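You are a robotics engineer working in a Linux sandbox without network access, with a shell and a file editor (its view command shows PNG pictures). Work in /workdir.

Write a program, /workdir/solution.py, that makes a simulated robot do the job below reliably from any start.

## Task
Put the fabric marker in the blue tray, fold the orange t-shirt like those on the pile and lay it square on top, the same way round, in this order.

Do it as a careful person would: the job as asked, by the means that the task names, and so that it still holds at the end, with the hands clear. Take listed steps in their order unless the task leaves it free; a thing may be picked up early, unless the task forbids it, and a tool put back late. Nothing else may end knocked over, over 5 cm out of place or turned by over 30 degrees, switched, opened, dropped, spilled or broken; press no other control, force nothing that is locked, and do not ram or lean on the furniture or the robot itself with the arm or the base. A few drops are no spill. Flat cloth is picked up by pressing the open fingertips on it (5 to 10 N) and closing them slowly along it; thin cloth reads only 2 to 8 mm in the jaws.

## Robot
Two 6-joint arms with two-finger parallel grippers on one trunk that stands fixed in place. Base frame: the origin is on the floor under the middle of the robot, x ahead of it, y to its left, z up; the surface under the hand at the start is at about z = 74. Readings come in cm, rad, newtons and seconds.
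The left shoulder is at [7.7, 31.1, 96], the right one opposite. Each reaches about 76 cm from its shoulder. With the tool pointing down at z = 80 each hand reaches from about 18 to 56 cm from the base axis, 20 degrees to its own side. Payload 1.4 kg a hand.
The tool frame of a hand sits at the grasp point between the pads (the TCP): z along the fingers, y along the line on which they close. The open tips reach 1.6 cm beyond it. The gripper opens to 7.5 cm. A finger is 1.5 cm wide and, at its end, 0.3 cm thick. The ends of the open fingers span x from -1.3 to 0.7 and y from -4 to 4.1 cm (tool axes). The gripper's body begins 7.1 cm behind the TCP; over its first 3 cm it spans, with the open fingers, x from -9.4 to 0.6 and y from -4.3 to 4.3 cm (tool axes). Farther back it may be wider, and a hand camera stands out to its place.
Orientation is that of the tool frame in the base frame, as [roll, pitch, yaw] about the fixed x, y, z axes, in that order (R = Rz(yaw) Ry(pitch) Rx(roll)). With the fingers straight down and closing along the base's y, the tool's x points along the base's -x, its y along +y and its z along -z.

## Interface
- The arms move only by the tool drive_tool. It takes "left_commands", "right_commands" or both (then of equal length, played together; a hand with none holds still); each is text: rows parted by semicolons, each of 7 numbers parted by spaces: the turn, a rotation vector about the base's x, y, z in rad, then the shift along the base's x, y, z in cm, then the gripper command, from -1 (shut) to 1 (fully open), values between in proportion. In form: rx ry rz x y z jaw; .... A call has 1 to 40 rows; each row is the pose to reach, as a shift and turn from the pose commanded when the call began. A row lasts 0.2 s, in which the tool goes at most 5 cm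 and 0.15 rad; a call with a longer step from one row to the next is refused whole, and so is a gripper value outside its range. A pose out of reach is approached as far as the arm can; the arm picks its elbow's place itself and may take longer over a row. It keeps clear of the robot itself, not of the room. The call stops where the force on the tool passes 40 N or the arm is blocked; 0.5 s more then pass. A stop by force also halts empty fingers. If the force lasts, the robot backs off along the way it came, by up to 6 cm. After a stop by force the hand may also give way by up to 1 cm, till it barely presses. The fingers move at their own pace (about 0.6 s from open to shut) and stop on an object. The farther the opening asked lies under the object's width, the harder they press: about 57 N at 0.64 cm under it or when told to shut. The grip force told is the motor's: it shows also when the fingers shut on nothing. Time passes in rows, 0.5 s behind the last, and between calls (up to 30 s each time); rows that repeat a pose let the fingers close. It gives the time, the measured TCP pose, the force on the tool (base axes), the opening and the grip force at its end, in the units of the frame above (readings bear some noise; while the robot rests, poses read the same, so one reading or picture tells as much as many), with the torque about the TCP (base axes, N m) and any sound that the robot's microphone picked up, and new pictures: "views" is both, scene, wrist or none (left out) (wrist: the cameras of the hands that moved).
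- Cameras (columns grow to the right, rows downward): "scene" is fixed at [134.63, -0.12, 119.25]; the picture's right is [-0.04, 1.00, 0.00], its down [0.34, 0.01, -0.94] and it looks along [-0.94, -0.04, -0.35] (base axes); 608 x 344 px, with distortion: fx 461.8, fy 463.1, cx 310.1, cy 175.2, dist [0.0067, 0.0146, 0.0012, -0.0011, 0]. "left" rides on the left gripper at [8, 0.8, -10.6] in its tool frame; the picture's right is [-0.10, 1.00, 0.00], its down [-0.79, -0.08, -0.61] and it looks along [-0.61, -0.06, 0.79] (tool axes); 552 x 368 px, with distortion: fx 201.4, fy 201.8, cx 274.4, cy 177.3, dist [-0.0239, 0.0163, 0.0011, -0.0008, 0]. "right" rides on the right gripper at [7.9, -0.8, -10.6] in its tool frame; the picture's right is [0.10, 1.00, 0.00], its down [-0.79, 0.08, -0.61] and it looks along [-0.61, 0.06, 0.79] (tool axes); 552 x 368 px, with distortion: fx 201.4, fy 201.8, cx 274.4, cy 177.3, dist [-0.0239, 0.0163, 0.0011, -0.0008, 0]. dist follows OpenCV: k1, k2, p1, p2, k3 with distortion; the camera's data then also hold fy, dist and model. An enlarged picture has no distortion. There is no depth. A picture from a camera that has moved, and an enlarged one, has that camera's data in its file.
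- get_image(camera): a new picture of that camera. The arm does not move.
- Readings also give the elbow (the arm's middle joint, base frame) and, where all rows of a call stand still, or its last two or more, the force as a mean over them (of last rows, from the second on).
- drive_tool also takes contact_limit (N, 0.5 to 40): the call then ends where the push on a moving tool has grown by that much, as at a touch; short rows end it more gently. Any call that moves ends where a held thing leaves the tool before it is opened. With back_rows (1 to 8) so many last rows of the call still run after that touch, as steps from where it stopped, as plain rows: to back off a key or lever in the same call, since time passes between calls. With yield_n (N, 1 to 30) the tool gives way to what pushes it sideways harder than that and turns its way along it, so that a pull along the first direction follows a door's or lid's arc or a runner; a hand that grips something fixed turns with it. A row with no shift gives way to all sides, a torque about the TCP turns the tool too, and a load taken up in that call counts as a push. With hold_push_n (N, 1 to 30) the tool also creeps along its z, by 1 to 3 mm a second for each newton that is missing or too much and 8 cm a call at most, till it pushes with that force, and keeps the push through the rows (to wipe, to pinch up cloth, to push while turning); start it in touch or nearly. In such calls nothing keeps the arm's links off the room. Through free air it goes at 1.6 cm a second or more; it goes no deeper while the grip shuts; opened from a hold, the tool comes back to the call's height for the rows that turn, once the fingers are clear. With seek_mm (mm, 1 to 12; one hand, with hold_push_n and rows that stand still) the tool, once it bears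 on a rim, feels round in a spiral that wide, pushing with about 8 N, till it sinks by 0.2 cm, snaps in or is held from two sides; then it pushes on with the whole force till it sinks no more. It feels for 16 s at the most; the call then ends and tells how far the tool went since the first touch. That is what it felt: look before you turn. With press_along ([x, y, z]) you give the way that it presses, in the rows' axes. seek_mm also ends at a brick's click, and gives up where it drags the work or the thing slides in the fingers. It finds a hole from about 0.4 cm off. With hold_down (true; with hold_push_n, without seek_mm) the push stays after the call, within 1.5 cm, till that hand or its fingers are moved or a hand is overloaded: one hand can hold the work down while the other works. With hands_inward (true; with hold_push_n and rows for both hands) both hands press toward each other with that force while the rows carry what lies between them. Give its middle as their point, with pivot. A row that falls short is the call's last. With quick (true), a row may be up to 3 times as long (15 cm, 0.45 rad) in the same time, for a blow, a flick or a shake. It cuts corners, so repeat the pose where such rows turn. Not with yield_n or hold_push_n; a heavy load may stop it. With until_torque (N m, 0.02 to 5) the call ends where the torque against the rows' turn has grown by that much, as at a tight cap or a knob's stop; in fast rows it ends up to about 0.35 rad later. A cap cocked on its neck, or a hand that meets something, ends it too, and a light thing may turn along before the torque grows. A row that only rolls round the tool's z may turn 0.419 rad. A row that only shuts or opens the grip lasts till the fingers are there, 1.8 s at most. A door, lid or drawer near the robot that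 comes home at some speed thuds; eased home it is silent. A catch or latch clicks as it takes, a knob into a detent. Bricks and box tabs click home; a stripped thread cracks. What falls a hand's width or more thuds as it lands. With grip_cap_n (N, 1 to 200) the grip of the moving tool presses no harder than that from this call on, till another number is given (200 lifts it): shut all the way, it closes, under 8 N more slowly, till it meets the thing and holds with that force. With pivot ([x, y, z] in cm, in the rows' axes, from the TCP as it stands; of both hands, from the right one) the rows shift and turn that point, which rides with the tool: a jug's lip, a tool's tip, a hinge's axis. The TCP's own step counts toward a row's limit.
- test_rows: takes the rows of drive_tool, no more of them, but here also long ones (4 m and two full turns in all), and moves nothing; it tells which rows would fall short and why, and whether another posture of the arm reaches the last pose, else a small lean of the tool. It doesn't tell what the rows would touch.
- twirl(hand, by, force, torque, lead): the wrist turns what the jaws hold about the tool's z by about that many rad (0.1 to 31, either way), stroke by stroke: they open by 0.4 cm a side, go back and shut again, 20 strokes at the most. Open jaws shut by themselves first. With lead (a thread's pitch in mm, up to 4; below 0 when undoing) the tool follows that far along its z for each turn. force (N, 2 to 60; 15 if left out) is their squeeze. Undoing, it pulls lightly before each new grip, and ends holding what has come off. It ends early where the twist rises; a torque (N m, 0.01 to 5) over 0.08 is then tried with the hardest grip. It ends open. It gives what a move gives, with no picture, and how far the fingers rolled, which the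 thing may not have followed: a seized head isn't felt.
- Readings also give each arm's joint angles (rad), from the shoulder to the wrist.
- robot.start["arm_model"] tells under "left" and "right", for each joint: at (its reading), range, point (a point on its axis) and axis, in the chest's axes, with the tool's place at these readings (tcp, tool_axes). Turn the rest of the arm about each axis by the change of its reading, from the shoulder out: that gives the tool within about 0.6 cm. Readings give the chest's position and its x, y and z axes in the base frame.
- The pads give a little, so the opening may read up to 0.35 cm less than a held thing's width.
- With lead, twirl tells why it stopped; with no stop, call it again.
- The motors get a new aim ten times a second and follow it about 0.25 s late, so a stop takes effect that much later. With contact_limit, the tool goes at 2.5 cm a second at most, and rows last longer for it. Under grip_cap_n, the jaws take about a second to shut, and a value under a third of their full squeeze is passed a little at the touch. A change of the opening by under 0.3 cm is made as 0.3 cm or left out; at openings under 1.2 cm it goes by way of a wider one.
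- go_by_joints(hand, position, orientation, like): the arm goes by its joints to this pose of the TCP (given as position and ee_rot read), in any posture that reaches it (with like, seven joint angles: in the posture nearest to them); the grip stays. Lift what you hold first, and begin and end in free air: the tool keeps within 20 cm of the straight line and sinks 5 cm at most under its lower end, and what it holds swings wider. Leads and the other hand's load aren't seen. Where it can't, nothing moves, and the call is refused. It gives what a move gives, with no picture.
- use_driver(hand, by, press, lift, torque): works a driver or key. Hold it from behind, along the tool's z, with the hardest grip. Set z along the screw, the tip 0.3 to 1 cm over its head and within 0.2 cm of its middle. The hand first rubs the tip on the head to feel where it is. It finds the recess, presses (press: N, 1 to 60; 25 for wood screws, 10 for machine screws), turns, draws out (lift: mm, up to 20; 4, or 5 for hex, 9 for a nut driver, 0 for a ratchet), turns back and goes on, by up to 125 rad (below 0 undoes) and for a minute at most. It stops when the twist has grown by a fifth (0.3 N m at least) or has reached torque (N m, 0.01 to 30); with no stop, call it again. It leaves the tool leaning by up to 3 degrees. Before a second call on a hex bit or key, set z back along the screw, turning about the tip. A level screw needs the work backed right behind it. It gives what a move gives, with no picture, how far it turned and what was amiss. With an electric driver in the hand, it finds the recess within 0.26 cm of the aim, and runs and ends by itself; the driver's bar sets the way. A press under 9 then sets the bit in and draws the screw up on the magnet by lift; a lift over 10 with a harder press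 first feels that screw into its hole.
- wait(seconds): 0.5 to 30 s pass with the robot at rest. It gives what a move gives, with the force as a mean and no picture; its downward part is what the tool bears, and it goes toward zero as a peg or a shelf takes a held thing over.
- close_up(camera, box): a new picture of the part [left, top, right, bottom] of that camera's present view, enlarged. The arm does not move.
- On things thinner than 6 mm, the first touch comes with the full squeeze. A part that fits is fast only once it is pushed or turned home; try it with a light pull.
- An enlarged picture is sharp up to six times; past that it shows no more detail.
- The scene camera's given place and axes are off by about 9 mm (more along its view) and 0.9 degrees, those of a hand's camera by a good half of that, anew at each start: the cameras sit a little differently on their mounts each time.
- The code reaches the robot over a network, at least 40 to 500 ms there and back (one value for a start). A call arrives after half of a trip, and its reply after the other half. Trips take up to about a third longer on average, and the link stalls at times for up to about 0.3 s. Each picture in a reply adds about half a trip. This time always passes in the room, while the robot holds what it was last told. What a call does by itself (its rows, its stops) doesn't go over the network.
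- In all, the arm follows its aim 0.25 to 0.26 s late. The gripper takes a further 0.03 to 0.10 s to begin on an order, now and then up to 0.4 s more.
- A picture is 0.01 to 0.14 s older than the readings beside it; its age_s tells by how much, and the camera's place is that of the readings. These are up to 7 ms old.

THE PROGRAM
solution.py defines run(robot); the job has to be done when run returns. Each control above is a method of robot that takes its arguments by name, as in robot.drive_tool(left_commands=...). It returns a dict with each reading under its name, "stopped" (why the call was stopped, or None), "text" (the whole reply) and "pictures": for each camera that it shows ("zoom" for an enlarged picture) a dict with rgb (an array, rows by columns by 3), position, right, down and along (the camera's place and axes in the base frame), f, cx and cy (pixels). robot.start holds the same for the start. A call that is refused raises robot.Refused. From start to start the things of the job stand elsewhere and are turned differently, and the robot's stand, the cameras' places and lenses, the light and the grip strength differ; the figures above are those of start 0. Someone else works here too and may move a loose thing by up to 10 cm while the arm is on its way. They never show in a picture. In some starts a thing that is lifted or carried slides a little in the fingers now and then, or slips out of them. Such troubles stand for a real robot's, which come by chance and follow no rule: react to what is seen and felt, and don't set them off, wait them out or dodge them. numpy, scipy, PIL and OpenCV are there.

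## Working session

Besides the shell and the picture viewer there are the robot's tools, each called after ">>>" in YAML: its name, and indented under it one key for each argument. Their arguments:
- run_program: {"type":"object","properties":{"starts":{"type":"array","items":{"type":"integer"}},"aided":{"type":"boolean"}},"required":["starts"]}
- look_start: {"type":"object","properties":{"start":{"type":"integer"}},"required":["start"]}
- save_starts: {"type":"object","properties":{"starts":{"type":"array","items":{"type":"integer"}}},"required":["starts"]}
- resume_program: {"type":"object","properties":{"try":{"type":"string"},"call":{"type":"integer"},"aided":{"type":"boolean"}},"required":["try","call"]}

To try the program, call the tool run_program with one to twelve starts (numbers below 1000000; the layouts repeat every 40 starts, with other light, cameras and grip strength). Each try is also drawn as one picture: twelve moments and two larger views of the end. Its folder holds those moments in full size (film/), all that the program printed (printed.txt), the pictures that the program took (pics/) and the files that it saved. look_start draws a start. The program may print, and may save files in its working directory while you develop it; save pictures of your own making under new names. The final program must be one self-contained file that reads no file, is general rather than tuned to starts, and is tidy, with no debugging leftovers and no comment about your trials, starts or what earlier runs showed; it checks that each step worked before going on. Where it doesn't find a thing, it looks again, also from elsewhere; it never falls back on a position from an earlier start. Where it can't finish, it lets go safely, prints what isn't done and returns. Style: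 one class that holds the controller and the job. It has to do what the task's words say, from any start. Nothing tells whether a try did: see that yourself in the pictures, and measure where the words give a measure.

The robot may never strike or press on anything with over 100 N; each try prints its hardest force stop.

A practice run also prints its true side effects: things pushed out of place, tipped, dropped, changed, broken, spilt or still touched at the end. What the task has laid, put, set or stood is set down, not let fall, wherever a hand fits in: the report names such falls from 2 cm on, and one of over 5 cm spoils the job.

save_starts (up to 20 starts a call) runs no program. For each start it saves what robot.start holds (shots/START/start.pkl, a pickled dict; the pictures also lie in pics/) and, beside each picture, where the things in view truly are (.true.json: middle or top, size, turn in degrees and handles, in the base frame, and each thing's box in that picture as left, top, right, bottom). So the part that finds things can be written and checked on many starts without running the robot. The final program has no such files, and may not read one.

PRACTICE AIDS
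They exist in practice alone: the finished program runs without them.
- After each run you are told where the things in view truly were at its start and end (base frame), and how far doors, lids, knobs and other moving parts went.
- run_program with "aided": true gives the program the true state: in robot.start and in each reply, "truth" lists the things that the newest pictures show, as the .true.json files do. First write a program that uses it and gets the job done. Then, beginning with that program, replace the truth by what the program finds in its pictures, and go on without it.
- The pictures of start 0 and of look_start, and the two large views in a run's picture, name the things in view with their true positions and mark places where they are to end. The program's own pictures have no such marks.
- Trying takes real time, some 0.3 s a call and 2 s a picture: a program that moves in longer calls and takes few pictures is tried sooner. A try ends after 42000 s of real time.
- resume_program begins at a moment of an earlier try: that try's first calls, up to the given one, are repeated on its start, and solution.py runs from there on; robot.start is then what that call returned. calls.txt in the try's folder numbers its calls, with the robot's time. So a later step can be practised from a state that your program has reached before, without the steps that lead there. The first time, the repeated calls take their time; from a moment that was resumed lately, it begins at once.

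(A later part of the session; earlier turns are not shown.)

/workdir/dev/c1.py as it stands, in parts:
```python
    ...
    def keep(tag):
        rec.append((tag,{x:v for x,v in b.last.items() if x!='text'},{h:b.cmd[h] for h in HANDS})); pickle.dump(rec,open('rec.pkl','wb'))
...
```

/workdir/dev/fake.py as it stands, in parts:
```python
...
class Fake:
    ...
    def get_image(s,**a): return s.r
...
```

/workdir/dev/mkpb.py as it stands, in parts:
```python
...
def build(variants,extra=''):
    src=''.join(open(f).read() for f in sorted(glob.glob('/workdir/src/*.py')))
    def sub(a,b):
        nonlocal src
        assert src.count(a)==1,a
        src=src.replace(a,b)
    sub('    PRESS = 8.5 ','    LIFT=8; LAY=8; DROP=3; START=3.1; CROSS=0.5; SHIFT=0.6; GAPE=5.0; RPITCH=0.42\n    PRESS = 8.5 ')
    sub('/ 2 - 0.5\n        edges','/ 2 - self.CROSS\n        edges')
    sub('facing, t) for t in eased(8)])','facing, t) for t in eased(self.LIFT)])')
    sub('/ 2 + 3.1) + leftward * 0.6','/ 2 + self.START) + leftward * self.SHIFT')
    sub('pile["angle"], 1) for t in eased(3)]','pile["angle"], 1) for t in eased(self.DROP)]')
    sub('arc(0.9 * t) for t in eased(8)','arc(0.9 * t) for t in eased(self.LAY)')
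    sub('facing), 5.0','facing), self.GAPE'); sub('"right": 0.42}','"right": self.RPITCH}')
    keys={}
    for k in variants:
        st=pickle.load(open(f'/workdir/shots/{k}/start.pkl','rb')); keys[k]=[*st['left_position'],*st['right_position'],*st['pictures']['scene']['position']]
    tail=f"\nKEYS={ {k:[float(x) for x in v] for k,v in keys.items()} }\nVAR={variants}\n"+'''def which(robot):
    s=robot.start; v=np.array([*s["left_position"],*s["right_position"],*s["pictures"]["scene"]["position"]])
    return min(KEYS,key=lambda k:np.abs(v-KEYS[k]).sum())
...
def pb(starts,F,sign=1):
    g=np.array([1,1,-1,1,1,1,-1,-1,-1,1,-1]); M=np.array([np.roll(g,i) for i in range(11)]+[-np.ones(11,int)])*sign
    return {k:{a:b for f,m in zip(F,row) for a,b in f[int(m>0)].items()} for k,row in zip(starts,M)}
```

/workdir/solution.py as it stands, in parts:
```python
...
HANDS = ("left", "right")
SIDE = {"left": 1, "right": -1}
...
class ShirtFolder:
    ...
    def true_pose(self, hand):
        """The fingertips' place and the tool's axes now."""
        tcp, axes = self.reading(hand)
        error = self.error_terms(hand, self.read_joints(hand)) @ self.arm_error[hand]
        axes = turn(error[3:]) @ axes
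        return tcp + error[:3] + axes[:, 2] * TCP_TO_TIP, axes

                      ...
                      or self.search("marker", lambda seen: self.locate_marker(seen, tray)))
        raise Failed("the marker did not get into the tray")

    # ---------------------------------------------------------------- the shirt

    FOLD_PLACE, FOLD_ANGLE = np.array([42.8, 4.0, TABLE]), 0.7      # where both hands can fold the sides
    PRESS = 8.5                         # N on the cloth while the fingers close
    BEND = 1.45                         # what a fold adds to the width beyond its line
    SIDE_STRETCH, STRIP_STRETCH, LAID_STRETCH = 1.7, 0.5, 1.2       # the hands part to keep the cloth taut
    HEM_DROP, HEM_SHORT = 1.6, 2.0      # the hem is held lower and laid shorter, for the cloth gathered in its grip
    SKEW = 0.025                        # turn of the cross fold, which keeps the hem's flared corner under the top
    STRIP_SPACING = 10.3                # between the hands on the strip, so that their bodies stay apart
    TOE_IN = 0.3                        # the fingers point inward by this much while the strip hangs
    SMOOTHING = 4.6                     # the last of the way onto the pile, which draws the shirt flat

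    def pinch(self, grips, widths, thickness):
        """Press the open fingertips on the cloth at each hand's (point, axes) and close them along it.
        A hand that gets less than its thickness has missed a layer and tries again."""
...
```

```bash
cd /workdir; cat dev/d_log.py dev/rel.py dev/mine.py dev/pbtab.py; ls shots | tr '\n' ' '
```

```text
# ================= development wrapper =================
import pickle,time,traceback
np.set_printoptions(precision=2,suppress=True,linewidth=220)
class Dev(ShirtFolder):
    def say(s,*a): print(*a,file=s.out)
    def move(s,step,push,**paths):
        import sys
        f=sys._getframe(1); names=[]
        while f and len(names)<2:
            if f.f_code.co_name not in('must_move','move','carry') or 0: names.append(f.f_code.co_name+':%d'%f.f_lineno)
            f=f.f_back
        ok=super().move(step,push,**paths); r=s.last
        o='%s t=%.1f real=%.0f'%(names[0],r['t'],time.time()-s.t0)
        for h in paths:
            p,R=s.true_pose(h); g=s.goal[h]
            o+=' | %s %s d%s a%.0f w%.2f Fz%.0f'%(h[0],p.round(1),(p-g[0]).round(1),np.degrees(np.linalg.norm(turn_vector(R@g[1].T))),s.opening(h),r[h+'_force'][2])
        if not ok: o+=' STOP '+str(r['stopped'])[:40]+'..'+str(r['stopped'])[-260:]+str([k[:5]+str(v) for k,v in r.items() if 'reach' in k])
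        for k in r:
            if 'sound' in k: o+=' [%s: %s]'%(k,r[k])
        s.say(' '.join(o.split())); return ok
    def carry(s,poses):
        try: super().carry(poses)
        finally:
            s.n+=1
            if s.n in SHOTS:
                c=(s.goal['left'][0]+s.goal['right'][0])/2
                s.keep.setdefault('shots',{})[s.n]=s.scene_view(around(c,SHOTS[s.n]),(TABLE,c[2]+4))
    def note(s,name,x):
        s.say('  >',name,x if not isinstance(x,dict) else {k:(np.round(v,2).tolist()) for k,v in x.items() if np.size(v)<5}); return x
    def search(s,name,find,views=None): return s.note(name,super().search(name,find,views))
    def plan_hold(s,*a):
        h=super().plan_hold(*a); s.say('  > hold',a[0],h and np.round(h,2)); return h
    def look_at_strip(s):
        st=super().look_at_strip(); s.keep['strip']=st; s.keep['stripviews']=s.keep['looks'][-2:]; s.truth('strip')
        s.say('  > edges',[(u,round(float(st['v'][abs(st['u']-u)<.5].min()),1),round(float(st['v'][abs(st['u']-u)<.5].max()),1)) for u in (2,10,21,30,38) if (abs(st['u']-u)<.5).any()]); return st
    def look_at_pile(s):
        v=super().look_at_pile(); s.keep['final']=v; s.truth('final'); return v
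    def truth(s,name):
        if 'truth' in s.robot.start:
            s.keep['truth '+name]=s.robot.get_image(camera='scene')['truth']
    def sight(s,v):
        r=super().sight(v); s.say('  > sight',v['camera'],r and '%.1f'%v['surprise']); return r
    def look(s,h):
        v=super().look(h); s.keep.setdefault('looks',[]).append(v); return v
    def scene_view(s,*a):
        v=super().scene_view(*a); s.keep.setdefault('zooms',[]).append(v); return v
    def survey(s):
        v=super().survey(); s.keep['survey']=v; return v
SHOTS={3:24,6:14,7:17}
def run(robot):
    j=Dev(robot); j.out=open('out.txt','w',buffering=1); j.t0=time.time(); j.n=0; j.keep={}
    k=which(robot); j.__dict__.update(VAR.get(k,{})); j.say('layout',k,VAR.get(k))
    try: (WORK(j) if 'WORK' in globals() else j.run())
    except Exception: j.say(traceback.format_exc()[-900:])
    j.out.close()
    pickle.dump({a:b for a,b in j.__dict__.items() if a not in('robot','sift','out','last','map_views')},open('state.pkl','wb'))
from hang import *
import glob,os
np.set_printoptions(precision=1,suppress=True,linewidth=200)
def one(d):
    c='/tmp/r_'+os.path.basename(d)+'.pkl'
    if os.path.exists(c): return pickle.load(open(c,'rb'))
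    r=os.path.basename(d); j=load(r); k=j.keep
    if 'truth final' not in k or 'truth strip' not in k: return None
    g=lambda n:[x for x in k[n] if x['name']=='orange t-shirt'][0]
    T,TS=g('truth final'),g('truth strip'); P=max([x for x in k['truth final'] if x['name']=='folded orange t-shirt'],key=lambda t:t['centre'][2]); n=S.unit(np.radians(P['yaw']+180)); s=k['strip']; ns=S.unit(s['angle']+np.pi/2)
    f=lambda p:(np.array(p)-P['centre'])@n; fs=lambda p:(np.array(p)-TS['centre'])@ns
    C=np.array(T['corners']); t=S.unit(np.radians(P['yaw']+90)); u=(C-P['centre'])@t; v=f(C); pick=lambda a,b:v[np.argmax(a*u+b*v)]
    hem=f(T['own_corners'][:2])-fs(TS['own_corners'][:2]); sl=f(T['own_corners'][2:])-fs(TS['own_corners'][2:]); neck=f(T['neck'])-fs(TS['neck'])
    o=r,[P['centre'][1],P['yaw']+90,*hem,*sl,neck,hem.mean()-neck,pick(-1,-1),pick(-1,1),pick(1,-1),pick(1,1),f(T['centre']),(np.array(T['centre'])-P['centre'])@t,T['top_z']-80.2],open(d+'/out.txt').readline().split(' ',2)[-1].strip()
    pickle.dump(o,open(c,'wb')); return o
print(' '*13,' '.join(a.rjust(5) for a in 'y ang hemL hemR slR slL neck rel nR nL fR fL cv cu top'.split()))
for a in sys.argv[1:]:
    R=list(filter(None,[one(d) for d in sorted(glob.glob(f'/workdir/runs/{a}*')) if os.path.exists(d+'/state.pkl')]))
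    for n,x,v in R: print(n.ljust(13),' '.join('%5.1f'%y for y in x),v.replace("'",'').replace(': ','=')[:110])
    X=np.array([r[1] for r in R]); print('median'.ljust(13),' '.join('%5.1f'%y for y in np.median(X,0))); print('sd'.ljust(13),' '.join('%5.1f'%y for y in X.std(0)))
from hang import *
import glob,os
np.set_printoptions(precision=1,suppress=True,linewidth=220)
rows=[]
for a in ('039','046','049','050'):
  for d in sorted(glob.glob(f'/workdir/runs/{a}*')):
    c='/tmp/r_'+os.path.basename(d)+'.pkl'
    if not os.path.exists(c): continue
    r,x,var=pickle.load(open(c,'rb')); var=eval(var); L=open(d+'/out.txt').read().split('\n'); i=next(k for k,l in enumerate(L) if l.startswith('fold_onto'))
    P=lambda l:[(np.array(m[0].split(),float),float(m[1])) for m in re.findall(r'\| [lr] \[(.*?)\] d\[.*?\] a\d+ w([\d.]+)',l)]
    A=lambda l:[int(m) for m in re.findall(r' a(\d+) w',l)]
    F=[l for l in L[i+1:] if l.startswith('fold_onto')]; pin=[l for l in L[i:] if l.startswith('pinch') and len(P(l))==2][-1]
    st=[P(l) for l in [pin]+F]; sp=[np.linalg.norm(s[0][0]-s[1][0]) for s in st]; dz=[s[0][0][2]-s[1][0][2] for s in st]
    if len(sp)<5: continue
    rows.append((r,x[2],x[3],x[11],st[0][0][1],st[0][1][1],st[2][0][1],st[2][1][1],sp[0],*(np.array(sp[1:3]+sp[-2:])-sp[0]),dz[1],dz[2],dz[-2],A(F[1])[0],x[0],x[1]))
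N='hemL hemR fL wl wr wl2 wr2 sp lift top arc end dzl dzt dza lean y ang'.split()
print(' '*13,' '.join(n.rjust(5) for n in N))
for r in sorted(rows,key=lambda r:r[1]): print(r[0].ljust(13),' '.join(('%5.2f' if 3<=i<7 else '%5.1f')%v for i,v in enumerate(r[1:])))
X=np.array([r[1:] for r in rows]); C=np.corrcoef(X.T)
for k in range(3): print(('corr '+N[k]).ljust(13),' '.join('%5.2f'%v for v in C[k]))
"""pbtab.py prefix...: outline metrics of dev runs with their parameters, and main effects"""
from hang import *
from off import show
import glob,os
def one(d):
    c='/tmp/p_'+os.path.basename(d)+'.pkl'
    if os.path.exists(c): return pickle.load(open(c,'rb'))
    r=os.path.basename(d); j=load(r); k=j.keep; var=eval(open(d+'/out.txt').readline().split(' ',2)[-1]) or {}
    if 'final' not in k: return r,var,None,None
    p=j.pile; t=S.unit(p['angle']); n=S.unit(p['angle']+np.pi/2); sc=9; F=k['final']
    pts=j.patches(F[:2],S.around(p['middle'],20),[p['middle'][2]+1.2],S.is_orange,0.85)[0]; u=(pts-p['middle'])@t; v=(pts-p['middle'])@n
    e=lambda a,b:(v[(u>a)&(u<b)].min(),v[(u>a)&(u<b)].max())
    T=[x for x in k['truth final'] if x['name']=='orange t-shirt'][0]; P=max([x for x in k['truth final'] if x['name']=='folded orange t-shirt'],key=lambda t:t['centre'][2]); a=np.radians(P['yaw']+180)
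    c4=(np.array(T['own_corners'])-P['centre'])@S.unit(a); s=k['strip']; w=[np.ptp(s['v'][abs(s['u']-x)<.5]) for x in (2,21,37)]
    TS=[x for x in k['truth strip'] if x['name']=='orange t-shirt'][0]; cs=(np.array(TS['own_corners'])-s['hem'])@S.unit(s['angle']+np.pi/2)
    m=dict(wh=w[0],wm=w[1],wc=w[2],sL=cs[0],sR=-cs[1],u0=u.min(),u1=u.max(),farR=-e(0,14)[0],farL=e(0,14)[1],farW=np.ptp(e(0,14)),hemL=c4[0],hemR=-c4[1],top=T['top_z']-80)
    b=plane(j,F[0],p['middle']+S.UP*1.6+t*.5,t,n,(-16,16),(-14,14),sc); cv2.rectangle(b,(int((14-9.45)*sc),int((16-11.45)*sc)),(int((14+9.45)*sc),int((16+11.45)*sc)),(0,255,0),1)
    cv2.putText(b,r,(4,16),0,.5,(255,255,0),1); pickle.dump((r,var,m,b),open(c,'wb')); return r,var,m,b
if __name__=='__main__':
    R=[one(d) for d in sorted(sum((glob.glob(f'/workdir/runs/{a}*') for a in sys.argv[1:] if a[0]!='-'),[]))]
    last=[a for a in sys.argv[1:] if a[0]!='-'][-1]; R=[x for x in R if x[2] or print(x[0],'no final',x[1])]
    print(' '*9,' '.join(a.rjust(5) for a in R[0][2]),'|',' '.join(a[:5].rjust(5) for a in R[-1][1]))
    for r,var,m,b in R:
        if r.startswith(last): print(r[:3],r[9:].ljust(5),' '.join('%5.1f'%x for x in m.values()),'|',' '.join('%5s'%x for x in var.values()))
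    G=[x for x in R if '-'+x[0][9:] not in sys.argv]
    Y=np.array([list(x[2].values()) for x in G]); print('mean'.ljust(9),' '.join('%5.1f'%x for x in Y.mean(0))); print('sd'.ljust(9),' '.join('%5.1f'%x for x in Y.std(0)))
    for f in R[-1][1]:
        X=np.array([x[1].get(f,np.nan) for x in G],float); ok=~np.isnan(X); hi=X>np.nanmean(X)
        if f not in('SHIFT','START') and np.ptp(X[ok])>0: print(f[:9].ljust(9),' '.join('%+5.1f'%x for x in Y[hi&ok].mean(0)-Y[~hi&ok].mean(0)))
    show([x[3] for x in R if x[0].startswith(last)],6)
0 1 10 1000 1001 1002 1003 1004 1005 1006 1007 1008 1009 101 1010 1011 1012 1013 1014 1015 1016 1017 1018 1019 1020 1021 1022 1023 1024 1025 1026 1027 1028 1029 1030 1031 1032 1033 1034 1035 1036 1037 1038 1039 104 1040 1041 1042 1043 1044 1045 1046 1047 1048 1049 105 1050 1051 1052 1053 1054 1055 1056 1057 1058 1059 106 107 108 109 11 110 111 112 113 114 12 122 123 124 127 13 134 135 137 14 145 146 15 151 155 157 16 160 162 163 164 165 166 167 169 17 175 176 177 18 19 191 2 20 200 201 202 203 204 205 206 207 208 209 21 210 211 212 213 214 215 216 217 218 219 22 220 221 222 23 24 243 248 25 250 251 252 253 254 258 259 26 260 261 262 263 264 265 266 267 268 269 27 270 272 273 274 275 276 28 29 3 30 31 32 33 34 35 36 37 38 39 4 5 6 7 8 80 81 82 83 84 85 86 87 88 89 9 90 91 93 95 98 99 
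```

```bash
cd /workdir/dev; export OMP_NUM_THREADS=1 OPENBLAS_NUM_THREADS=1; cat lat.py; cat judge.py; time python3 lat.py 058
```

```text
"""outline of the laid shirt in the true pile's frame; each side from the camera that is nearest above it"""
from judge import *
def final(d):
    c='/tmp/f_'+os.path.basename(d)+'.pkl'
    if not os.path.exists(c):
        j,V=replay(d); last=max(i for i in range(2,len(V)) if [v['camera'] for v in V[i-2:i+1]]==['right','right','scene'])
        i=max(i for i in range(3,len(V)-1) if [v['camera'] for v in V[i-3:i+2]]==['right','left','right','scene','right'])
        st=j.find_strip(V[i-2:i+1]); F=V[last-2:last+1]
        for v in F: v.pop('specks',None)
        pickle.dump(({a:b for a,b in j.__dict__.items() if a in('pile','shirt','finger_mask','table_colour')},F,st),open(c,'wb'))
    D,F,st=pickle.load(open(c,'rb')); j=S.ShirtFolder.__new__(S.ShirtFolder); j.__dict__.update(D); return j,F,st
def one(d):
    j,F,st=final(d); p=j.pile; k=int(d.split('start')[1])
    P=max([x for x in truth(k)['folded orange t-shirt']],key=lambda t:t['centre'][2]); a=np.radians(P['yaw']+90); t=S.unit(a); n=S.unit(a+np.pi/2); m=np.r_[P['centre'][:2],p['middle'][2]]
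    E=[]
    for v in F[:2]:
        pts=j.patches([v],S.around(m,17),[m[2]+1.0],S.is_orange,0.85)[0]; E.append(((pts-m)@t,(pts-m)@n))
    e=lambda a,b:(E[0][1][(E[0][0]>a)&(E[0][0]<b)].min(),E[1][1][(E[1][0]>a)&(E[1][0]<b)].max())
    sl=st['v'][st['u']<8]
    r=[m[1],np.degrees(a),(F[0]['place']-m)@n,(F[1]['place']-m)@n,*e(-12,-5),*e(-5,2),*e(2,14),max(E[0][0].min(),E[1][0].min()),min(E[0][0].max(),E[1][0].max()),st['width'],sl.min(),sl.max()]
    sc=8; A=plane(j,F[0],m+S.UP*1.2,t,n,(-14,15),(-14,0),sc); B=plane(j,F[1],m+S.UP*1.2,t,n,(-14,15),(0,14),sc); im=np.ascontiguousarray(np.hstack([A,B]))
    cv2.rectangle(im,(int((14-9.45)*sc),int((14-11.45)*sc)),(int((14+9.45)*sc),int((14+11.45)*sc)),(0,255,0),1); cv2.putText(im,os.path.basename(d).replace('start',''),(4,12),0,.45,(255,255,0),1)
    return os.path.basename(d),r,im
if __name__=='__main__':
    from multiprocessing import Pool
    cv2.setNumThreads(1); ims=[]
    print(' '*14,' '.join(a.rjust(5) for a in 'y ang c0 c1 nR nL mR mL fR fL u0 u1 sw sR sL'.split()))
    for a in sys.argv[1:]:
        R=sorted(Pool(2).map(one,glob.glob('/workdir/runs/'+a+'*'),1),key=lambda r:r[0]); ims+=[r[2] for r in R]
        for n,x,_ in R: print(n.ljust(14),' '.join('%5.1f'%y for y in x))
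        X=np.array([r[1] for r in R]); print('median'.ljust(14),' '.join('%5.1f'%y for y in np.median(X,0)))
    show(ims,6)
"""judge.py run-prefix: rebuilds the map from a try's saved pictures and measures the laid shirt against the pile"""
import sys,glob,json,types,os,pickle,cv2,numpy as np; sys.path.insert(0,'/workdir/dev')
from off import S,show,truth
from hang import plane
from scipy.spatial.transform import Rotation as Rot
def replay(d):
    k=int(d.split('start')[1]); st=pickle.load(open(f'/workdir/shots/{k}/start.pkl','rb')); j=S.ShirtFolder(types.SimpleNamespace(start=st)); mount={}
    for h in S.HANDS:
        v=j.new_view(st['pictures'][h],h); p,R=j.reading(h); mount[h]=(R.T@(v['place']-p),R.T@v['axes'])
    sc=j.new_view(st['pictures']['scene'],'scene'); V=[]
    for f in sorted(glob.glob(d+'/pics/*.png'))[3:]:
        c=f.split('_')[-1][:-4]; pic=json.load(open(f[:-3]+'json')); pic['rgb']=cv2.imread(f)[...,::-1]; v=j.new_view(pic,'scene' if c=='zoom' else c); v['file']=f
        if c=='zoom':
            v['place'],v['axes']=sc['place'],sc['axes']; v['arms']=[]
            for h in S.HANDS:
                o=[x for x in V if x['camera']==h][-1]; q=j.inverse(h,o['tcp'],o['tool']); sh=S.SHOULDER[h]
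                el=sh+S.unit(q[0])*(2+S.UPPER_ARM*np.sin(q[1]))+S.UP*S.UPPER_ARM*np.cos(q[1]); ch=[sh-S.UP*10,sh,el,o['tcp']-o['tool']@S.WRIST_TO_TCP,o['tcp']]
                v['arms'].append(np.linspace(ch[:-1],ch[1:],5).reshape(-1,3))
        else:
            R=v['axes']@mount[c][1].T; p=v['place']-R@mount[c][0]; v.update(tcp=p,tool=R,mount=mount[c],terms=j.error_terms(c,j.inverse(c,p,R)))
        V.append(v)
    j.tour=lambda *a:V[:10]; j.scene_views=lambda:V[10:12]; j.survey(); j.pile=j.find_pile(V[:12])
    for v in V[12:]:
        if v['camera']=='scene':
            if j.scene_pose: v['place'],v['axes']=j.scene_pose
        else:
            s=j.sight(v)
            if s and v['surprise']<2: j.note_sighting(v,*s)
    del j.tour,j.scene_views
    return j,V
def one(d):
    c='/tmp/j_'+os.path.basename(d)+'.pkl'
    if os.path.exists(c): return pickle.load(open(c,'rb'))
    j,V=replay(d); p=j.pile; t=S.unit(p['angle']); n=S.unit(p['angle']+np.pi/2); sc=9
    last=max(i for i in range(2,len(V)) if [v['camera'] for v in V[i-2:i+1]]==['right','right','scene']); F=V[last-2:last+1]
    def ext(views,z):
        pts=j.patches(views,S.around(p['middle'],20),[z],S.is_orange,0.85)[0]; u=(pts-p['middle'])@t; v=(pts-p['middle'])@n; return u.min(),u.max(),v.min(),v.max()
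    a=ext(F[:2],p['middle'][2]+1.2); b=ext(V[:12],p['middle'][2]-1.5)
    top=j.height_of(F,p['middle'],p['angle'],(8,7),p['middle'][2]+np.arange(-1,6,.25))[0]
    lk=j.find_chest(F,np.r_[p['middle'][:2],top],p['angle'])
    o='%s pile u %.1f %.1f v %.1f %.1f | with shirt u %.1f %.1f v %.1f %.1f | top +%.1f like %.2f off %+.1f %+.1f'%(os.path.basename(d),*b,*a,top-p['middle'][2],lk[0],*lk[1])
    im=plane(j,F[0],p['middle']+S.UP*1.6+t*.5,t,n,(-16,16),(-14,14),sc); cv2.rectangle(im,(int((14-9.45)*sc),int((16-11.45)*sc)),(int((14+9.45)*sc),int((16+11.45)*sc)),(0,255,0),1)
    z=F[2]['rgb']; z=cv2.resize(z,(int(z.shape[1]*288/z.shape[0]),288),interpolation=cv2.INTER_AREA); m=z.shape[1]//2; z=np.pad(z,((0,0),(170,170),(0,0)))[:,m:m+340]
    im=np.ascontiguousarray(np.hstack([im,z])); cv2.putText(im,os.path.basename(d),(4,16),0,.5,(255,255,0),1)
    pickle.dump((o,im),open(c,'wb')); return o,im
if __name__=='__main__':
    from multiprocessing import Pool
    cv2.setNumThreads(1)
    R=Pool(2).map(one,sorted(sum([glob.glob('/workdir/runs/'+a+'*') for a in sys.argv[1:]],[]),key=lambda s:int(s.split('start')[1])),1)
    print('\n'.join(r[0] for r in R)); show([r[1] for r in R],3)
                   y   ang    c0    c1    nR    nL    mR    mL    fR    fL    u0    u1    sw    sR    sL
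058_start264   -30.5  -7.0  -3.1   4.7  -9.2   8.6  -9.5   9.0  -9.5   9.0 -11.2  11.3  17.5  -8.4  10.0
058_start265   -37.8  -1.0  -1.6   6.2  -8.9   8.7  -9.0   8.8  -9.0   9.1 -11.5  11.9  17.5  -8.2   9.3
058_start266   -37.5   0.0  -1.4   6.6  -8.5   8.8  -8.2  10.0  -8.2  10.5 -10.8  12.2  17.9  -8.4  10.3
058_start267   -34.0  -9.0  -2.7   4.0  -9.5   8.1 -10.2   8.8 -10.7   8.9 -12.1  10.9  17.0  -8.0   9.0
058_start268   -28.8  -4.0  -2.2   4.3  -9.0   8.7  -9.2   9.4  -9.3   9.7 -11.3  11.5  17.3  -8.2   9.2
058_start269   -34.1   2.0  -2.3   6.1  -8.4   8.5  -9.0  10.4  -9.3  11.1 -12.4  10.7  17.5  -8.3   9.0
058_start270   -35.7   4.0  -1.5   5.1  -9.2   8.0  -9.8   8.4 -10.2   8.5 -11.1  12.6  17.3  -7.9   9.9
058_start272   -28.6  -1.0  -3.0   5.0  -8.9   8.2  -8.8   8.5  -8.7   8.9 -11.3  11.6  17.2  -8.2   9.5
058_start273   -30.2   4.0  -2.8   5.7  -9.7   9.2  -9.9  10.4 -10.0  10.4 -11.8  11.2  18.3  -8.8  10.0
058_start274   -34.7   1.0  -2.0   5.2  -9.1   8.3  -9.7   8.8  -9.7   8.9 -11.7  11.2  17.5  -8.6   9.3
058_start275   -36.0   0.0  -1.5   5.0  -8.5   8.5  -9.2   8.8  -9.5   9.0 -12.2  10.8  17.3  -8.1   9.1
058_start276   -30.2   0.0  -3.3   4.5  -9.3   8.2  -9.3   9.7  -9.3  10.5 -12.2  11.2  17.5  -8.4   9.8
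median         -34.0   0.0  -2.3   5.1  -9.0   8.5  -9.3   8.9  -9.4   9.1 -11.6  11.3  17.5  -8.3   9.4
real	0m0.953s
user	0m0.809s
sys	0m0.200s
```

```bash
cd /workdir/dev; export OMP_NUM_THREADS=1 OPENBLAS_NUM_THREADS=1; cat trk.py | head -40; python3 rel.py 049 050 2>&1 | cut -c1-220 | tail -30
```

```text
import glob,re,sys,os,numpy as np
np.set_printoptions(precision=1,suppress=True,linewidth=220,sign=' ',floatmode='fixed')
for d in sorted(sum((glob.glob(f'/workdir/runs/{a}*') for a in sys.argv[1:]),[])):
    L=open(d+'/out.txt').read().split('\n'); F=[l for l in L if l.startswith('fold_sides')][-3:]
    if len(F)<3: continue
    D=np.array([[[float(x) for x in m.split()] for m in re.findall(r'd\[([^\]]*)\]',l)] for l in F])
    e=[l for l in L if 'edges' in l]
    if not e: continue
    e=np.array(eval(e[0].split('edges')[1]))
    print(os.path.basename(d)[:3],os.path.basename(d)[9:].ljust(4),'L',D[:,0].ravel(),'Rz',D[:,1,2],'w',(e[:,2]-e[:,1])[[0,2,-1]])
                  y   ang  hemL  hemR   slR   slL  neck   rel    nR    nL    fR    fL    cv    cu   top
049_start122  -37.2   6.0   0.6   1.3  -4.8  -0.1   0.8   0.2  -7.3   7.0  -6.1   7.9   0.2  -0.9   4.0 {SKEW=0.055, HEM_SHORT=2.5, BEND=1.55}
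049_start123  -32.2  -2.0   0.5  -4.4  -5.0   1.5   1.4  -3.3 -10.5   8.6  -8.0  10.7  -0.5  -0.1   4.2 {SKEW=0.025, HEM_SHORT=2.5, BEND=1.35}
049_start124  -36.6   0.0  -1.4  -2.7  -8.3  -2.6  -2.0  -0.0  -9.3   7.5  -6.9   7.5  -1.3  -0.2   3.6 {SKEW=0.055, HEM_SHORT=1.6, BEND=1.35}
049_start127  -36.8  -2.0   0.6  -1.1  -3.6  -0.0   0.1  -0.3  -7.1   6.8  -7.0   7.9   0.1  -0.0   3.6 {SKEW=0.025, HEM_SHORT=2.5, BEND=1.55}
049_start134  -37.1   3.0  -0.4   0.6  -8.0  -1.1  -0.4   0.5  -8.3   7.3  -8.9   8.0  -0.9  -0.4   3.5 {SKEW=0.025, HEM_SHORT=1.6, BEND=1.35}
049_start135  -31.3   5.0   1.8  -1.0  -4.8   1.3  -0.1   0.5  -8.8   7.7  -8.2   9.7  -0.2  -0.5   3.9 {SKEW=0.025, HEM_SHORT=1.6, BEND=1.55}
049_start137  -37.2   2.0  -1.5  -1.1  -5.0  -0.1  -1.4   0.1  -8.3   6.3  -6.4   6.8  -0.4  -0.8   4.5 {SKEW=0.055, HEM_SHORT=1.6, BEND=1.55}
049_start145  -37.8  -1.0   2.3  -3.5  -5.3   1.4   2.0  -2.6  -8.8   7.4  -4.3  10.5   0.2   0.1   4.2 {SKEW=0.055, HEM_SHORT=2.5, BEND=1.55}
049_start146  -37.5   0.0   1.3  -6.9  -8.8   0.2  -0.2  -2.6  -9.1   6.7 -10.6   9.1  -0.5  -0.3   4.0 {SKEW=0.055, HEM_SHORT=2.5, BEND=1.35}
049_start151  -37.3   0.0   0.8  -0.9  -5.4  -1.1  -0.1   0.0  -8.7   7.0  -6.8   7.8  -0.2  -0.5   4.2 {SKEW=0.025, HEM_SHORT=2.5, BEND=1.35}
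049_start155  -36.0   0.0  -0.2  -1.7  -2.1  -0.4   1.1  -2.0  -8.6   7.3  -7.2   8.8  -0.2  -2.1   3.6 {SKEW=0.055, HEM_SHORT=1.6, BEND=1.35}
049_start157  -36.0  10.0  -1.3  -3.3  -3.7  -2.0   0.7  -3.0  -8.2   8.0 -10.3   9.1  -0.3  -0.1   4.0 {SKEW=0.025, HEM_SHORT=1.6, BEND=1.55}
median        -37.0   0.0   0.6  -1.4  -5.0  -0.1  -0.0  -0.2  -8.7   7.3  -7.1   8.4  -0.2  -0.4   4.0
sd              2.0   3.5   1.2   2.2   1.9   1.2   1.1   1.4   0.9   0.6   1.7   1.2   0.4   0.6   0.3
050_start122  -37.2   6.0   0.7  -1.9  -6.1  -0.1  -0.7   0.2  -8.9   7.1  -6.1   8.9  -0.4  -0.9   4.0 {LAID_STRETCH=0.7, RPITCH=0.3, LEAST_SPACING=11.2}
050_start123  -32.2  -2.0  -0.9  -1.8  -4.7   1.8   0.5  -1.8  -9.4   8.7  -8.9   9.7  -0.6   0.1   3.5 {LAID_STRETCH=1.4, RPITCH=0.42, LEAST_SPACING=10.5}
050_start127  -36.8  -2.0  -0.0  -2.4  -9.1   0.1   0.7  -1.9  -8.8   6.8  -9.2   9.6  -0.6  -0.6   3.5 {LAID_STRETCH=1.4, RPITCH=0.42, LEAST_SPACING=10.5}
050_start134  -37.1   3.0   3.0  -4.2  -7.0  -1.5   0.5  -1.1  -9.3   7.1  -7.8  10.1  -0.4  -0.3   3.7 {LAID_STRETCH=0.7, RPITCH=0.3, LEAST_SPACING=11.2}
050_start135  -31.3   5.0   2.7  -3.6  -3.6   0.8  -1.6   1.1 -10.0   8.1 -10.6   9.1  -1.1  -0.4   3.6 {LAID_STRETCH=0.7, RPITCH=0.42, LEAST_SPACING=10.5}
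050_start137  -37.2   2.0   5.8  -5.7  -4.5  -1.3   0.3  -0.2  -8.5   7.0  -8.0   9.2   0.1   0.4   3.6 {LAID_STRETCH=0.7, RPITCH=0.3, LEAST_SPACING=11.2}
050_start145  -37.8  -1.0   1.6  -4.4  -8.1  -0.4   0.5  -2.0  -8.8   7.0  -7.2   9.7  -0.2  -0.2   3.9 {LAID_STRETCH=0.7, RPITCH=0.42, LEAST_SPACING=10.5}
050_start146  -37.5   0.0   1.6  -5.4  -9.6  -1.7   0.1  -1.9  -8.8   7.2  -8.3   9.5  -0.6   0.1   3.9 {LAID_STRETCH=1.4, RPITCH=0.3, LEAST_SPACING=11.2}
050_start151  -37.3   0.0  -0.7  -1.4  -8.1  -1.7  -0.1  -1.0  -8.7   7.1  -8.8   8.1  -0.9  -1.2   3.7 {LAID_STRETCH=1.4, RPITCH=0.42, LEAST_SPACING=10.5}
050_start157  -36.0  10.0  -1.0  -1.7  -8.6  -1.5  -0.5  -0.8  -8.9   7.7  -9.0   7.2  -0.9  -0.6   3.8 {LAID_STRETCH=1.4, RPITCH=0.3, LEAST_SPACING=11.2}
050_start203  -32.2  -2.0   1.5  -3.4  -2.5   4.5   0.2  -1.2  -9.3   7.3  -9.6  10.9  -0.5   0.3   4.0 {LAID_STRETCH=1.4, RPITCH=0.3, LEAST_SPACING=11.2}
050_start243  -32.2  -2.0   3.5  -2.9  -4.1   5.5   2.5  -2.2  -9.9   8.1  -9.5  12.6   0.7   0.1   3.9 {LAID_STRETCH=0.7, RPITCH=0.42, LEAST_SPACING=10.5}
median        -37.0   0.0   1.5  -3.1  -6.6  -0.3   0.3  -1.2  -8.9   7.1  -8.9   9.6  -0.5  -0.3   3.8
sd              2.5   3.7   2.0   1.4   2.3   2.3   0.9   1.0   0.5   0.6   1.1   1.3   0.5   0.5   0.2
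```

```bash
cd /workdir/dev; export OMP_NUM_THREADS=1 OPENBLAS_NUM_THREADS=1
python3 - <<'E'
s=open('mkpb.py').read()
s=s.replace("SHIFT=0.6;","SHIFT=0.7; GSHIFT=0.0;").replace("sub('/ 2 + 3.1) + leftward * 0.6','/ 2 + self.START) + leftward * self.SHIFT')",
"sub('/ 2 + 3.1) + leftward * 0.7','/ 2 + self.START) + leftward * self.SHIFT')\n    sub('middle + line * SIDE[hand] * spacing / 2','middle + line * (SIDE[hand] * spacing / 2 + self.GSHIFT)')")
open('mkpb.py','w').write(s)
s=open('d_log.py').read()
s=s.replace("            s.n+=1\n","            s.n+=1\n            if 'strip' in s.keep and 'truth' in s.robot.start:\n                s.keep.setdefault('track',[]).append((s.robot.get_image(camera='scene')['truth'],[s.true_pose(h) for h in HANDS]))\n")
open('d_log.py','w').write(s)
from mkpb import *
starts=[248,252,253,261,262,266,269,273,276,175,169,160]
F=[({'STRIP_STRETCH':-0.5,'LAID_STRETCH':2.2},{'STRIP_STRETCH':0.1,'LAID_STRETCH':1.6}),
   ({'GSHIFT':-0.6},{'GSHIFT':0.6}),
   ({'HEM_DROP':1.6,'HEM_SHORT':2.0},{'HEM_DROP':2.5,'HEM_SHORT':2.9}),
   ({'TOE_IN':0.15},{'TOE_IN':0.4})]
V=pb(starts,F)
for k,v in V.items(): print(k,v)
build(V)
E
cd ..; tail -c 1500 solution.py | head -30
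```

```text
248 {'STRIP_STRETCH': 0.1, 'LAID_STRETCH': 1.6, 'GSHIFT': 0.6, 'HEM_DROP': 1.6, 'HEM_SHORT': 2.0, 'TOE_IN': 0.4}
252 {'STRIP_STRETCH': -0.5, 'LAID_STRETCH': 2.2, 'GSHIFT': 0.6, 'HEM_DROP': 2.5, 'HEM_SHORT': 2.9, 'TOE_IN': 0.15}
253 {'STRIP_STRETCH': 0.1, 'LAID_STRETCH': 1.6, 'GSHIFT': -0.6, 'HEM_DROP': 2.5, 'HEM_SHORT': 2.9, 'TOE_IN': 0.4}
261 {'STRIP_STRETCH': -0.5, 'LAID_STRETCH': 2.2, 'GSHIFT': 0.6, 'HEM_DROP': 1.6, 'HEM_SHORT': 2.0, 'TOE_IN': 0.4}
262 {'STRIP_STRETCH': -0.5, 'LAID_STRETCH': 2.2, 'GSHIFT': -0.6, 'HEM_DROP': 2.5, 'HEM_SHORT': 2.9, 'TOE_IN': 0.15}
266 {'STRIP_STRETCH': -0.5, 'LAID_STRETCH': 2.2, 'GSHIFT': -0.6, 'HEM_DROP': 1.6, 'HEM_SHORT': 2.0, 'TOE_IN': 0.4}
269 {'STRIP_STRETCH': 0.1, 'LAID_STRETCH': 1.6, 'GSHIFT': -0.6, 'HEM_DROP': 1.6, 'HEM_SHORT': 2.0, 'TOE_IN': 0.15}
273 {'STRIP_STRETCH': 0.1, 'LAID_STRETCH': 1.6, 'GSHIFT': 0.6, 'HEM_DROP': 1.6, 'HEM_SHORT': 2.0, 'TOE_IN': 0.15}
276 {'STRIP_STRETCH': 0.1, 'LAID_STRETCH': 1.6, 'GSHIFT': 0.6, 'HEM_DROP': 2.5, 'HEM_SHORT': 2.9, 'TOE_IN': 0.15}
175 {'STRIP_STRETCH': -0.5, 'LAID_STRETCH': 2.2, 'GSHIFT': 0.6, 'HEM_DROP': 2.5, 'HEM_SHORT': 2.9, 'TOE_IN': 0.4}
169 {'STRIP_STRETCH': 0.1, 'LAID_STRETCH': 1.6, 'GSHIFT': -0.6, 'HEM_DROP': 2.5, 'HEM_SHORT': 2.9, 'TOE_IN': 0.4}
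160 {'STRIP_STRETCH': -0.5, 'LAID_STRETCH': 2.2, 'GSHIFT': -0.6, 'HEM_DROP': 1.6, 'HEM_SHORT': 2.0, 'TOE_IN': 0.15}
M_SHORT': 2.0, 'TOE_IN': 0.4}, 252: {'STRIP_STRETCH': -0.5, 'LAID_STRETCH': 2.2, 'GSHIFT': 0.6, 'HEM_DROP': 2.5, 'HEM_SHORT': 2.9, 'TOE_IN': 0.15}, 253: {'STRIP_STRETCH': 0.1, 'LAID_STRETCH': 1.6, 'GSHIFT': -0.6, 'HEM_DROP': 2.5, 'HEM_SHORT': 2.9, 'TOE_IN': 0.4}, 261: {'STRIP_STRETCH': -0.5, 'LAID_STRETCH': 2.2, 'GSHIFT': 0.6, 'HEM_DROP': 1.6, 'HEM_SHORT': 2.0, 'TOE_IN': 0.4}, 262: {'STRIP_STRETCH': -0.5, 'LAID_STRETCH': 2.2, 'GSHIFT': -0.6, 'HEM_DROP': 2.5, 'HEM_SHORT': 2.9, 'TOE_IN': 0.15}, 266: {'STRIP_STRETCH': -0.5, 'LAID_STRETCH': 2.2, 'GSHIFT': -0.6, 'HEM_DROP': 1.6, 'HEM_SHORT': 2.0, 'TOE_IN': 0.4}, 269: {'STRIP_STRETCH': 0.1, 'LAID_STRETCH': 1.6, 'GSHIFT': -0.6, 'HEM_DROP': 1.6, 'HEM_SHORT': 2.0, 'TOE_IN': 0.15}, 273: {'STRIP_STRETCH': 0.1, 'LAID_STRETCH': 1.6, 'GSHIFT': 0.6, 'HEM_DROP': 1.6, 'HEM_SHORT': 2.0, 'TOE_IN': 0.15}, 276: {'STRIP_STRETCH': 0.1, 'LAID_STRETCH': 1.6, 'GSHIFT': 0.6, 'HEM_DROP': 2.5, 'HEM_SHORT': 2.9, 'TOE_IN': 0.15}, 175: {'STRIP_STRETCH': -0.5, 'LAID_STRETCH': 2.2, 'GSHIFT': 0.6, 'HEM_DROP': 2.5, 'HEM_SHORT': 2.9, 'TOE_IN': 0.4}, 169: {'STRIP_STRETCH': 0.1, 'LAID_STRETCH': 1.6, 'GSHIFT': -0.6, 'HEM_DROP': 2.5, 'HEM_SHORT': 2.9, 'TOE_IN': 0.4}, 160: {'STRIP_STRETCH': -0.5, 'LAID_STRETCH': 2.2, 'GSHIFT': -0.6, 'HEM_DROP': 1.6, 'HEM_SHORT': 2.0, 'TOE_IN': 0.15}}
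def which(robot):
    s=robot.start; v=np.array([*s["left_position"],*s["right_position"],*s["pictures"]["scene"]["position"]])
    return min(KEYS,key=lambda k:np.abs(v-KEYS[k]).sum())
```

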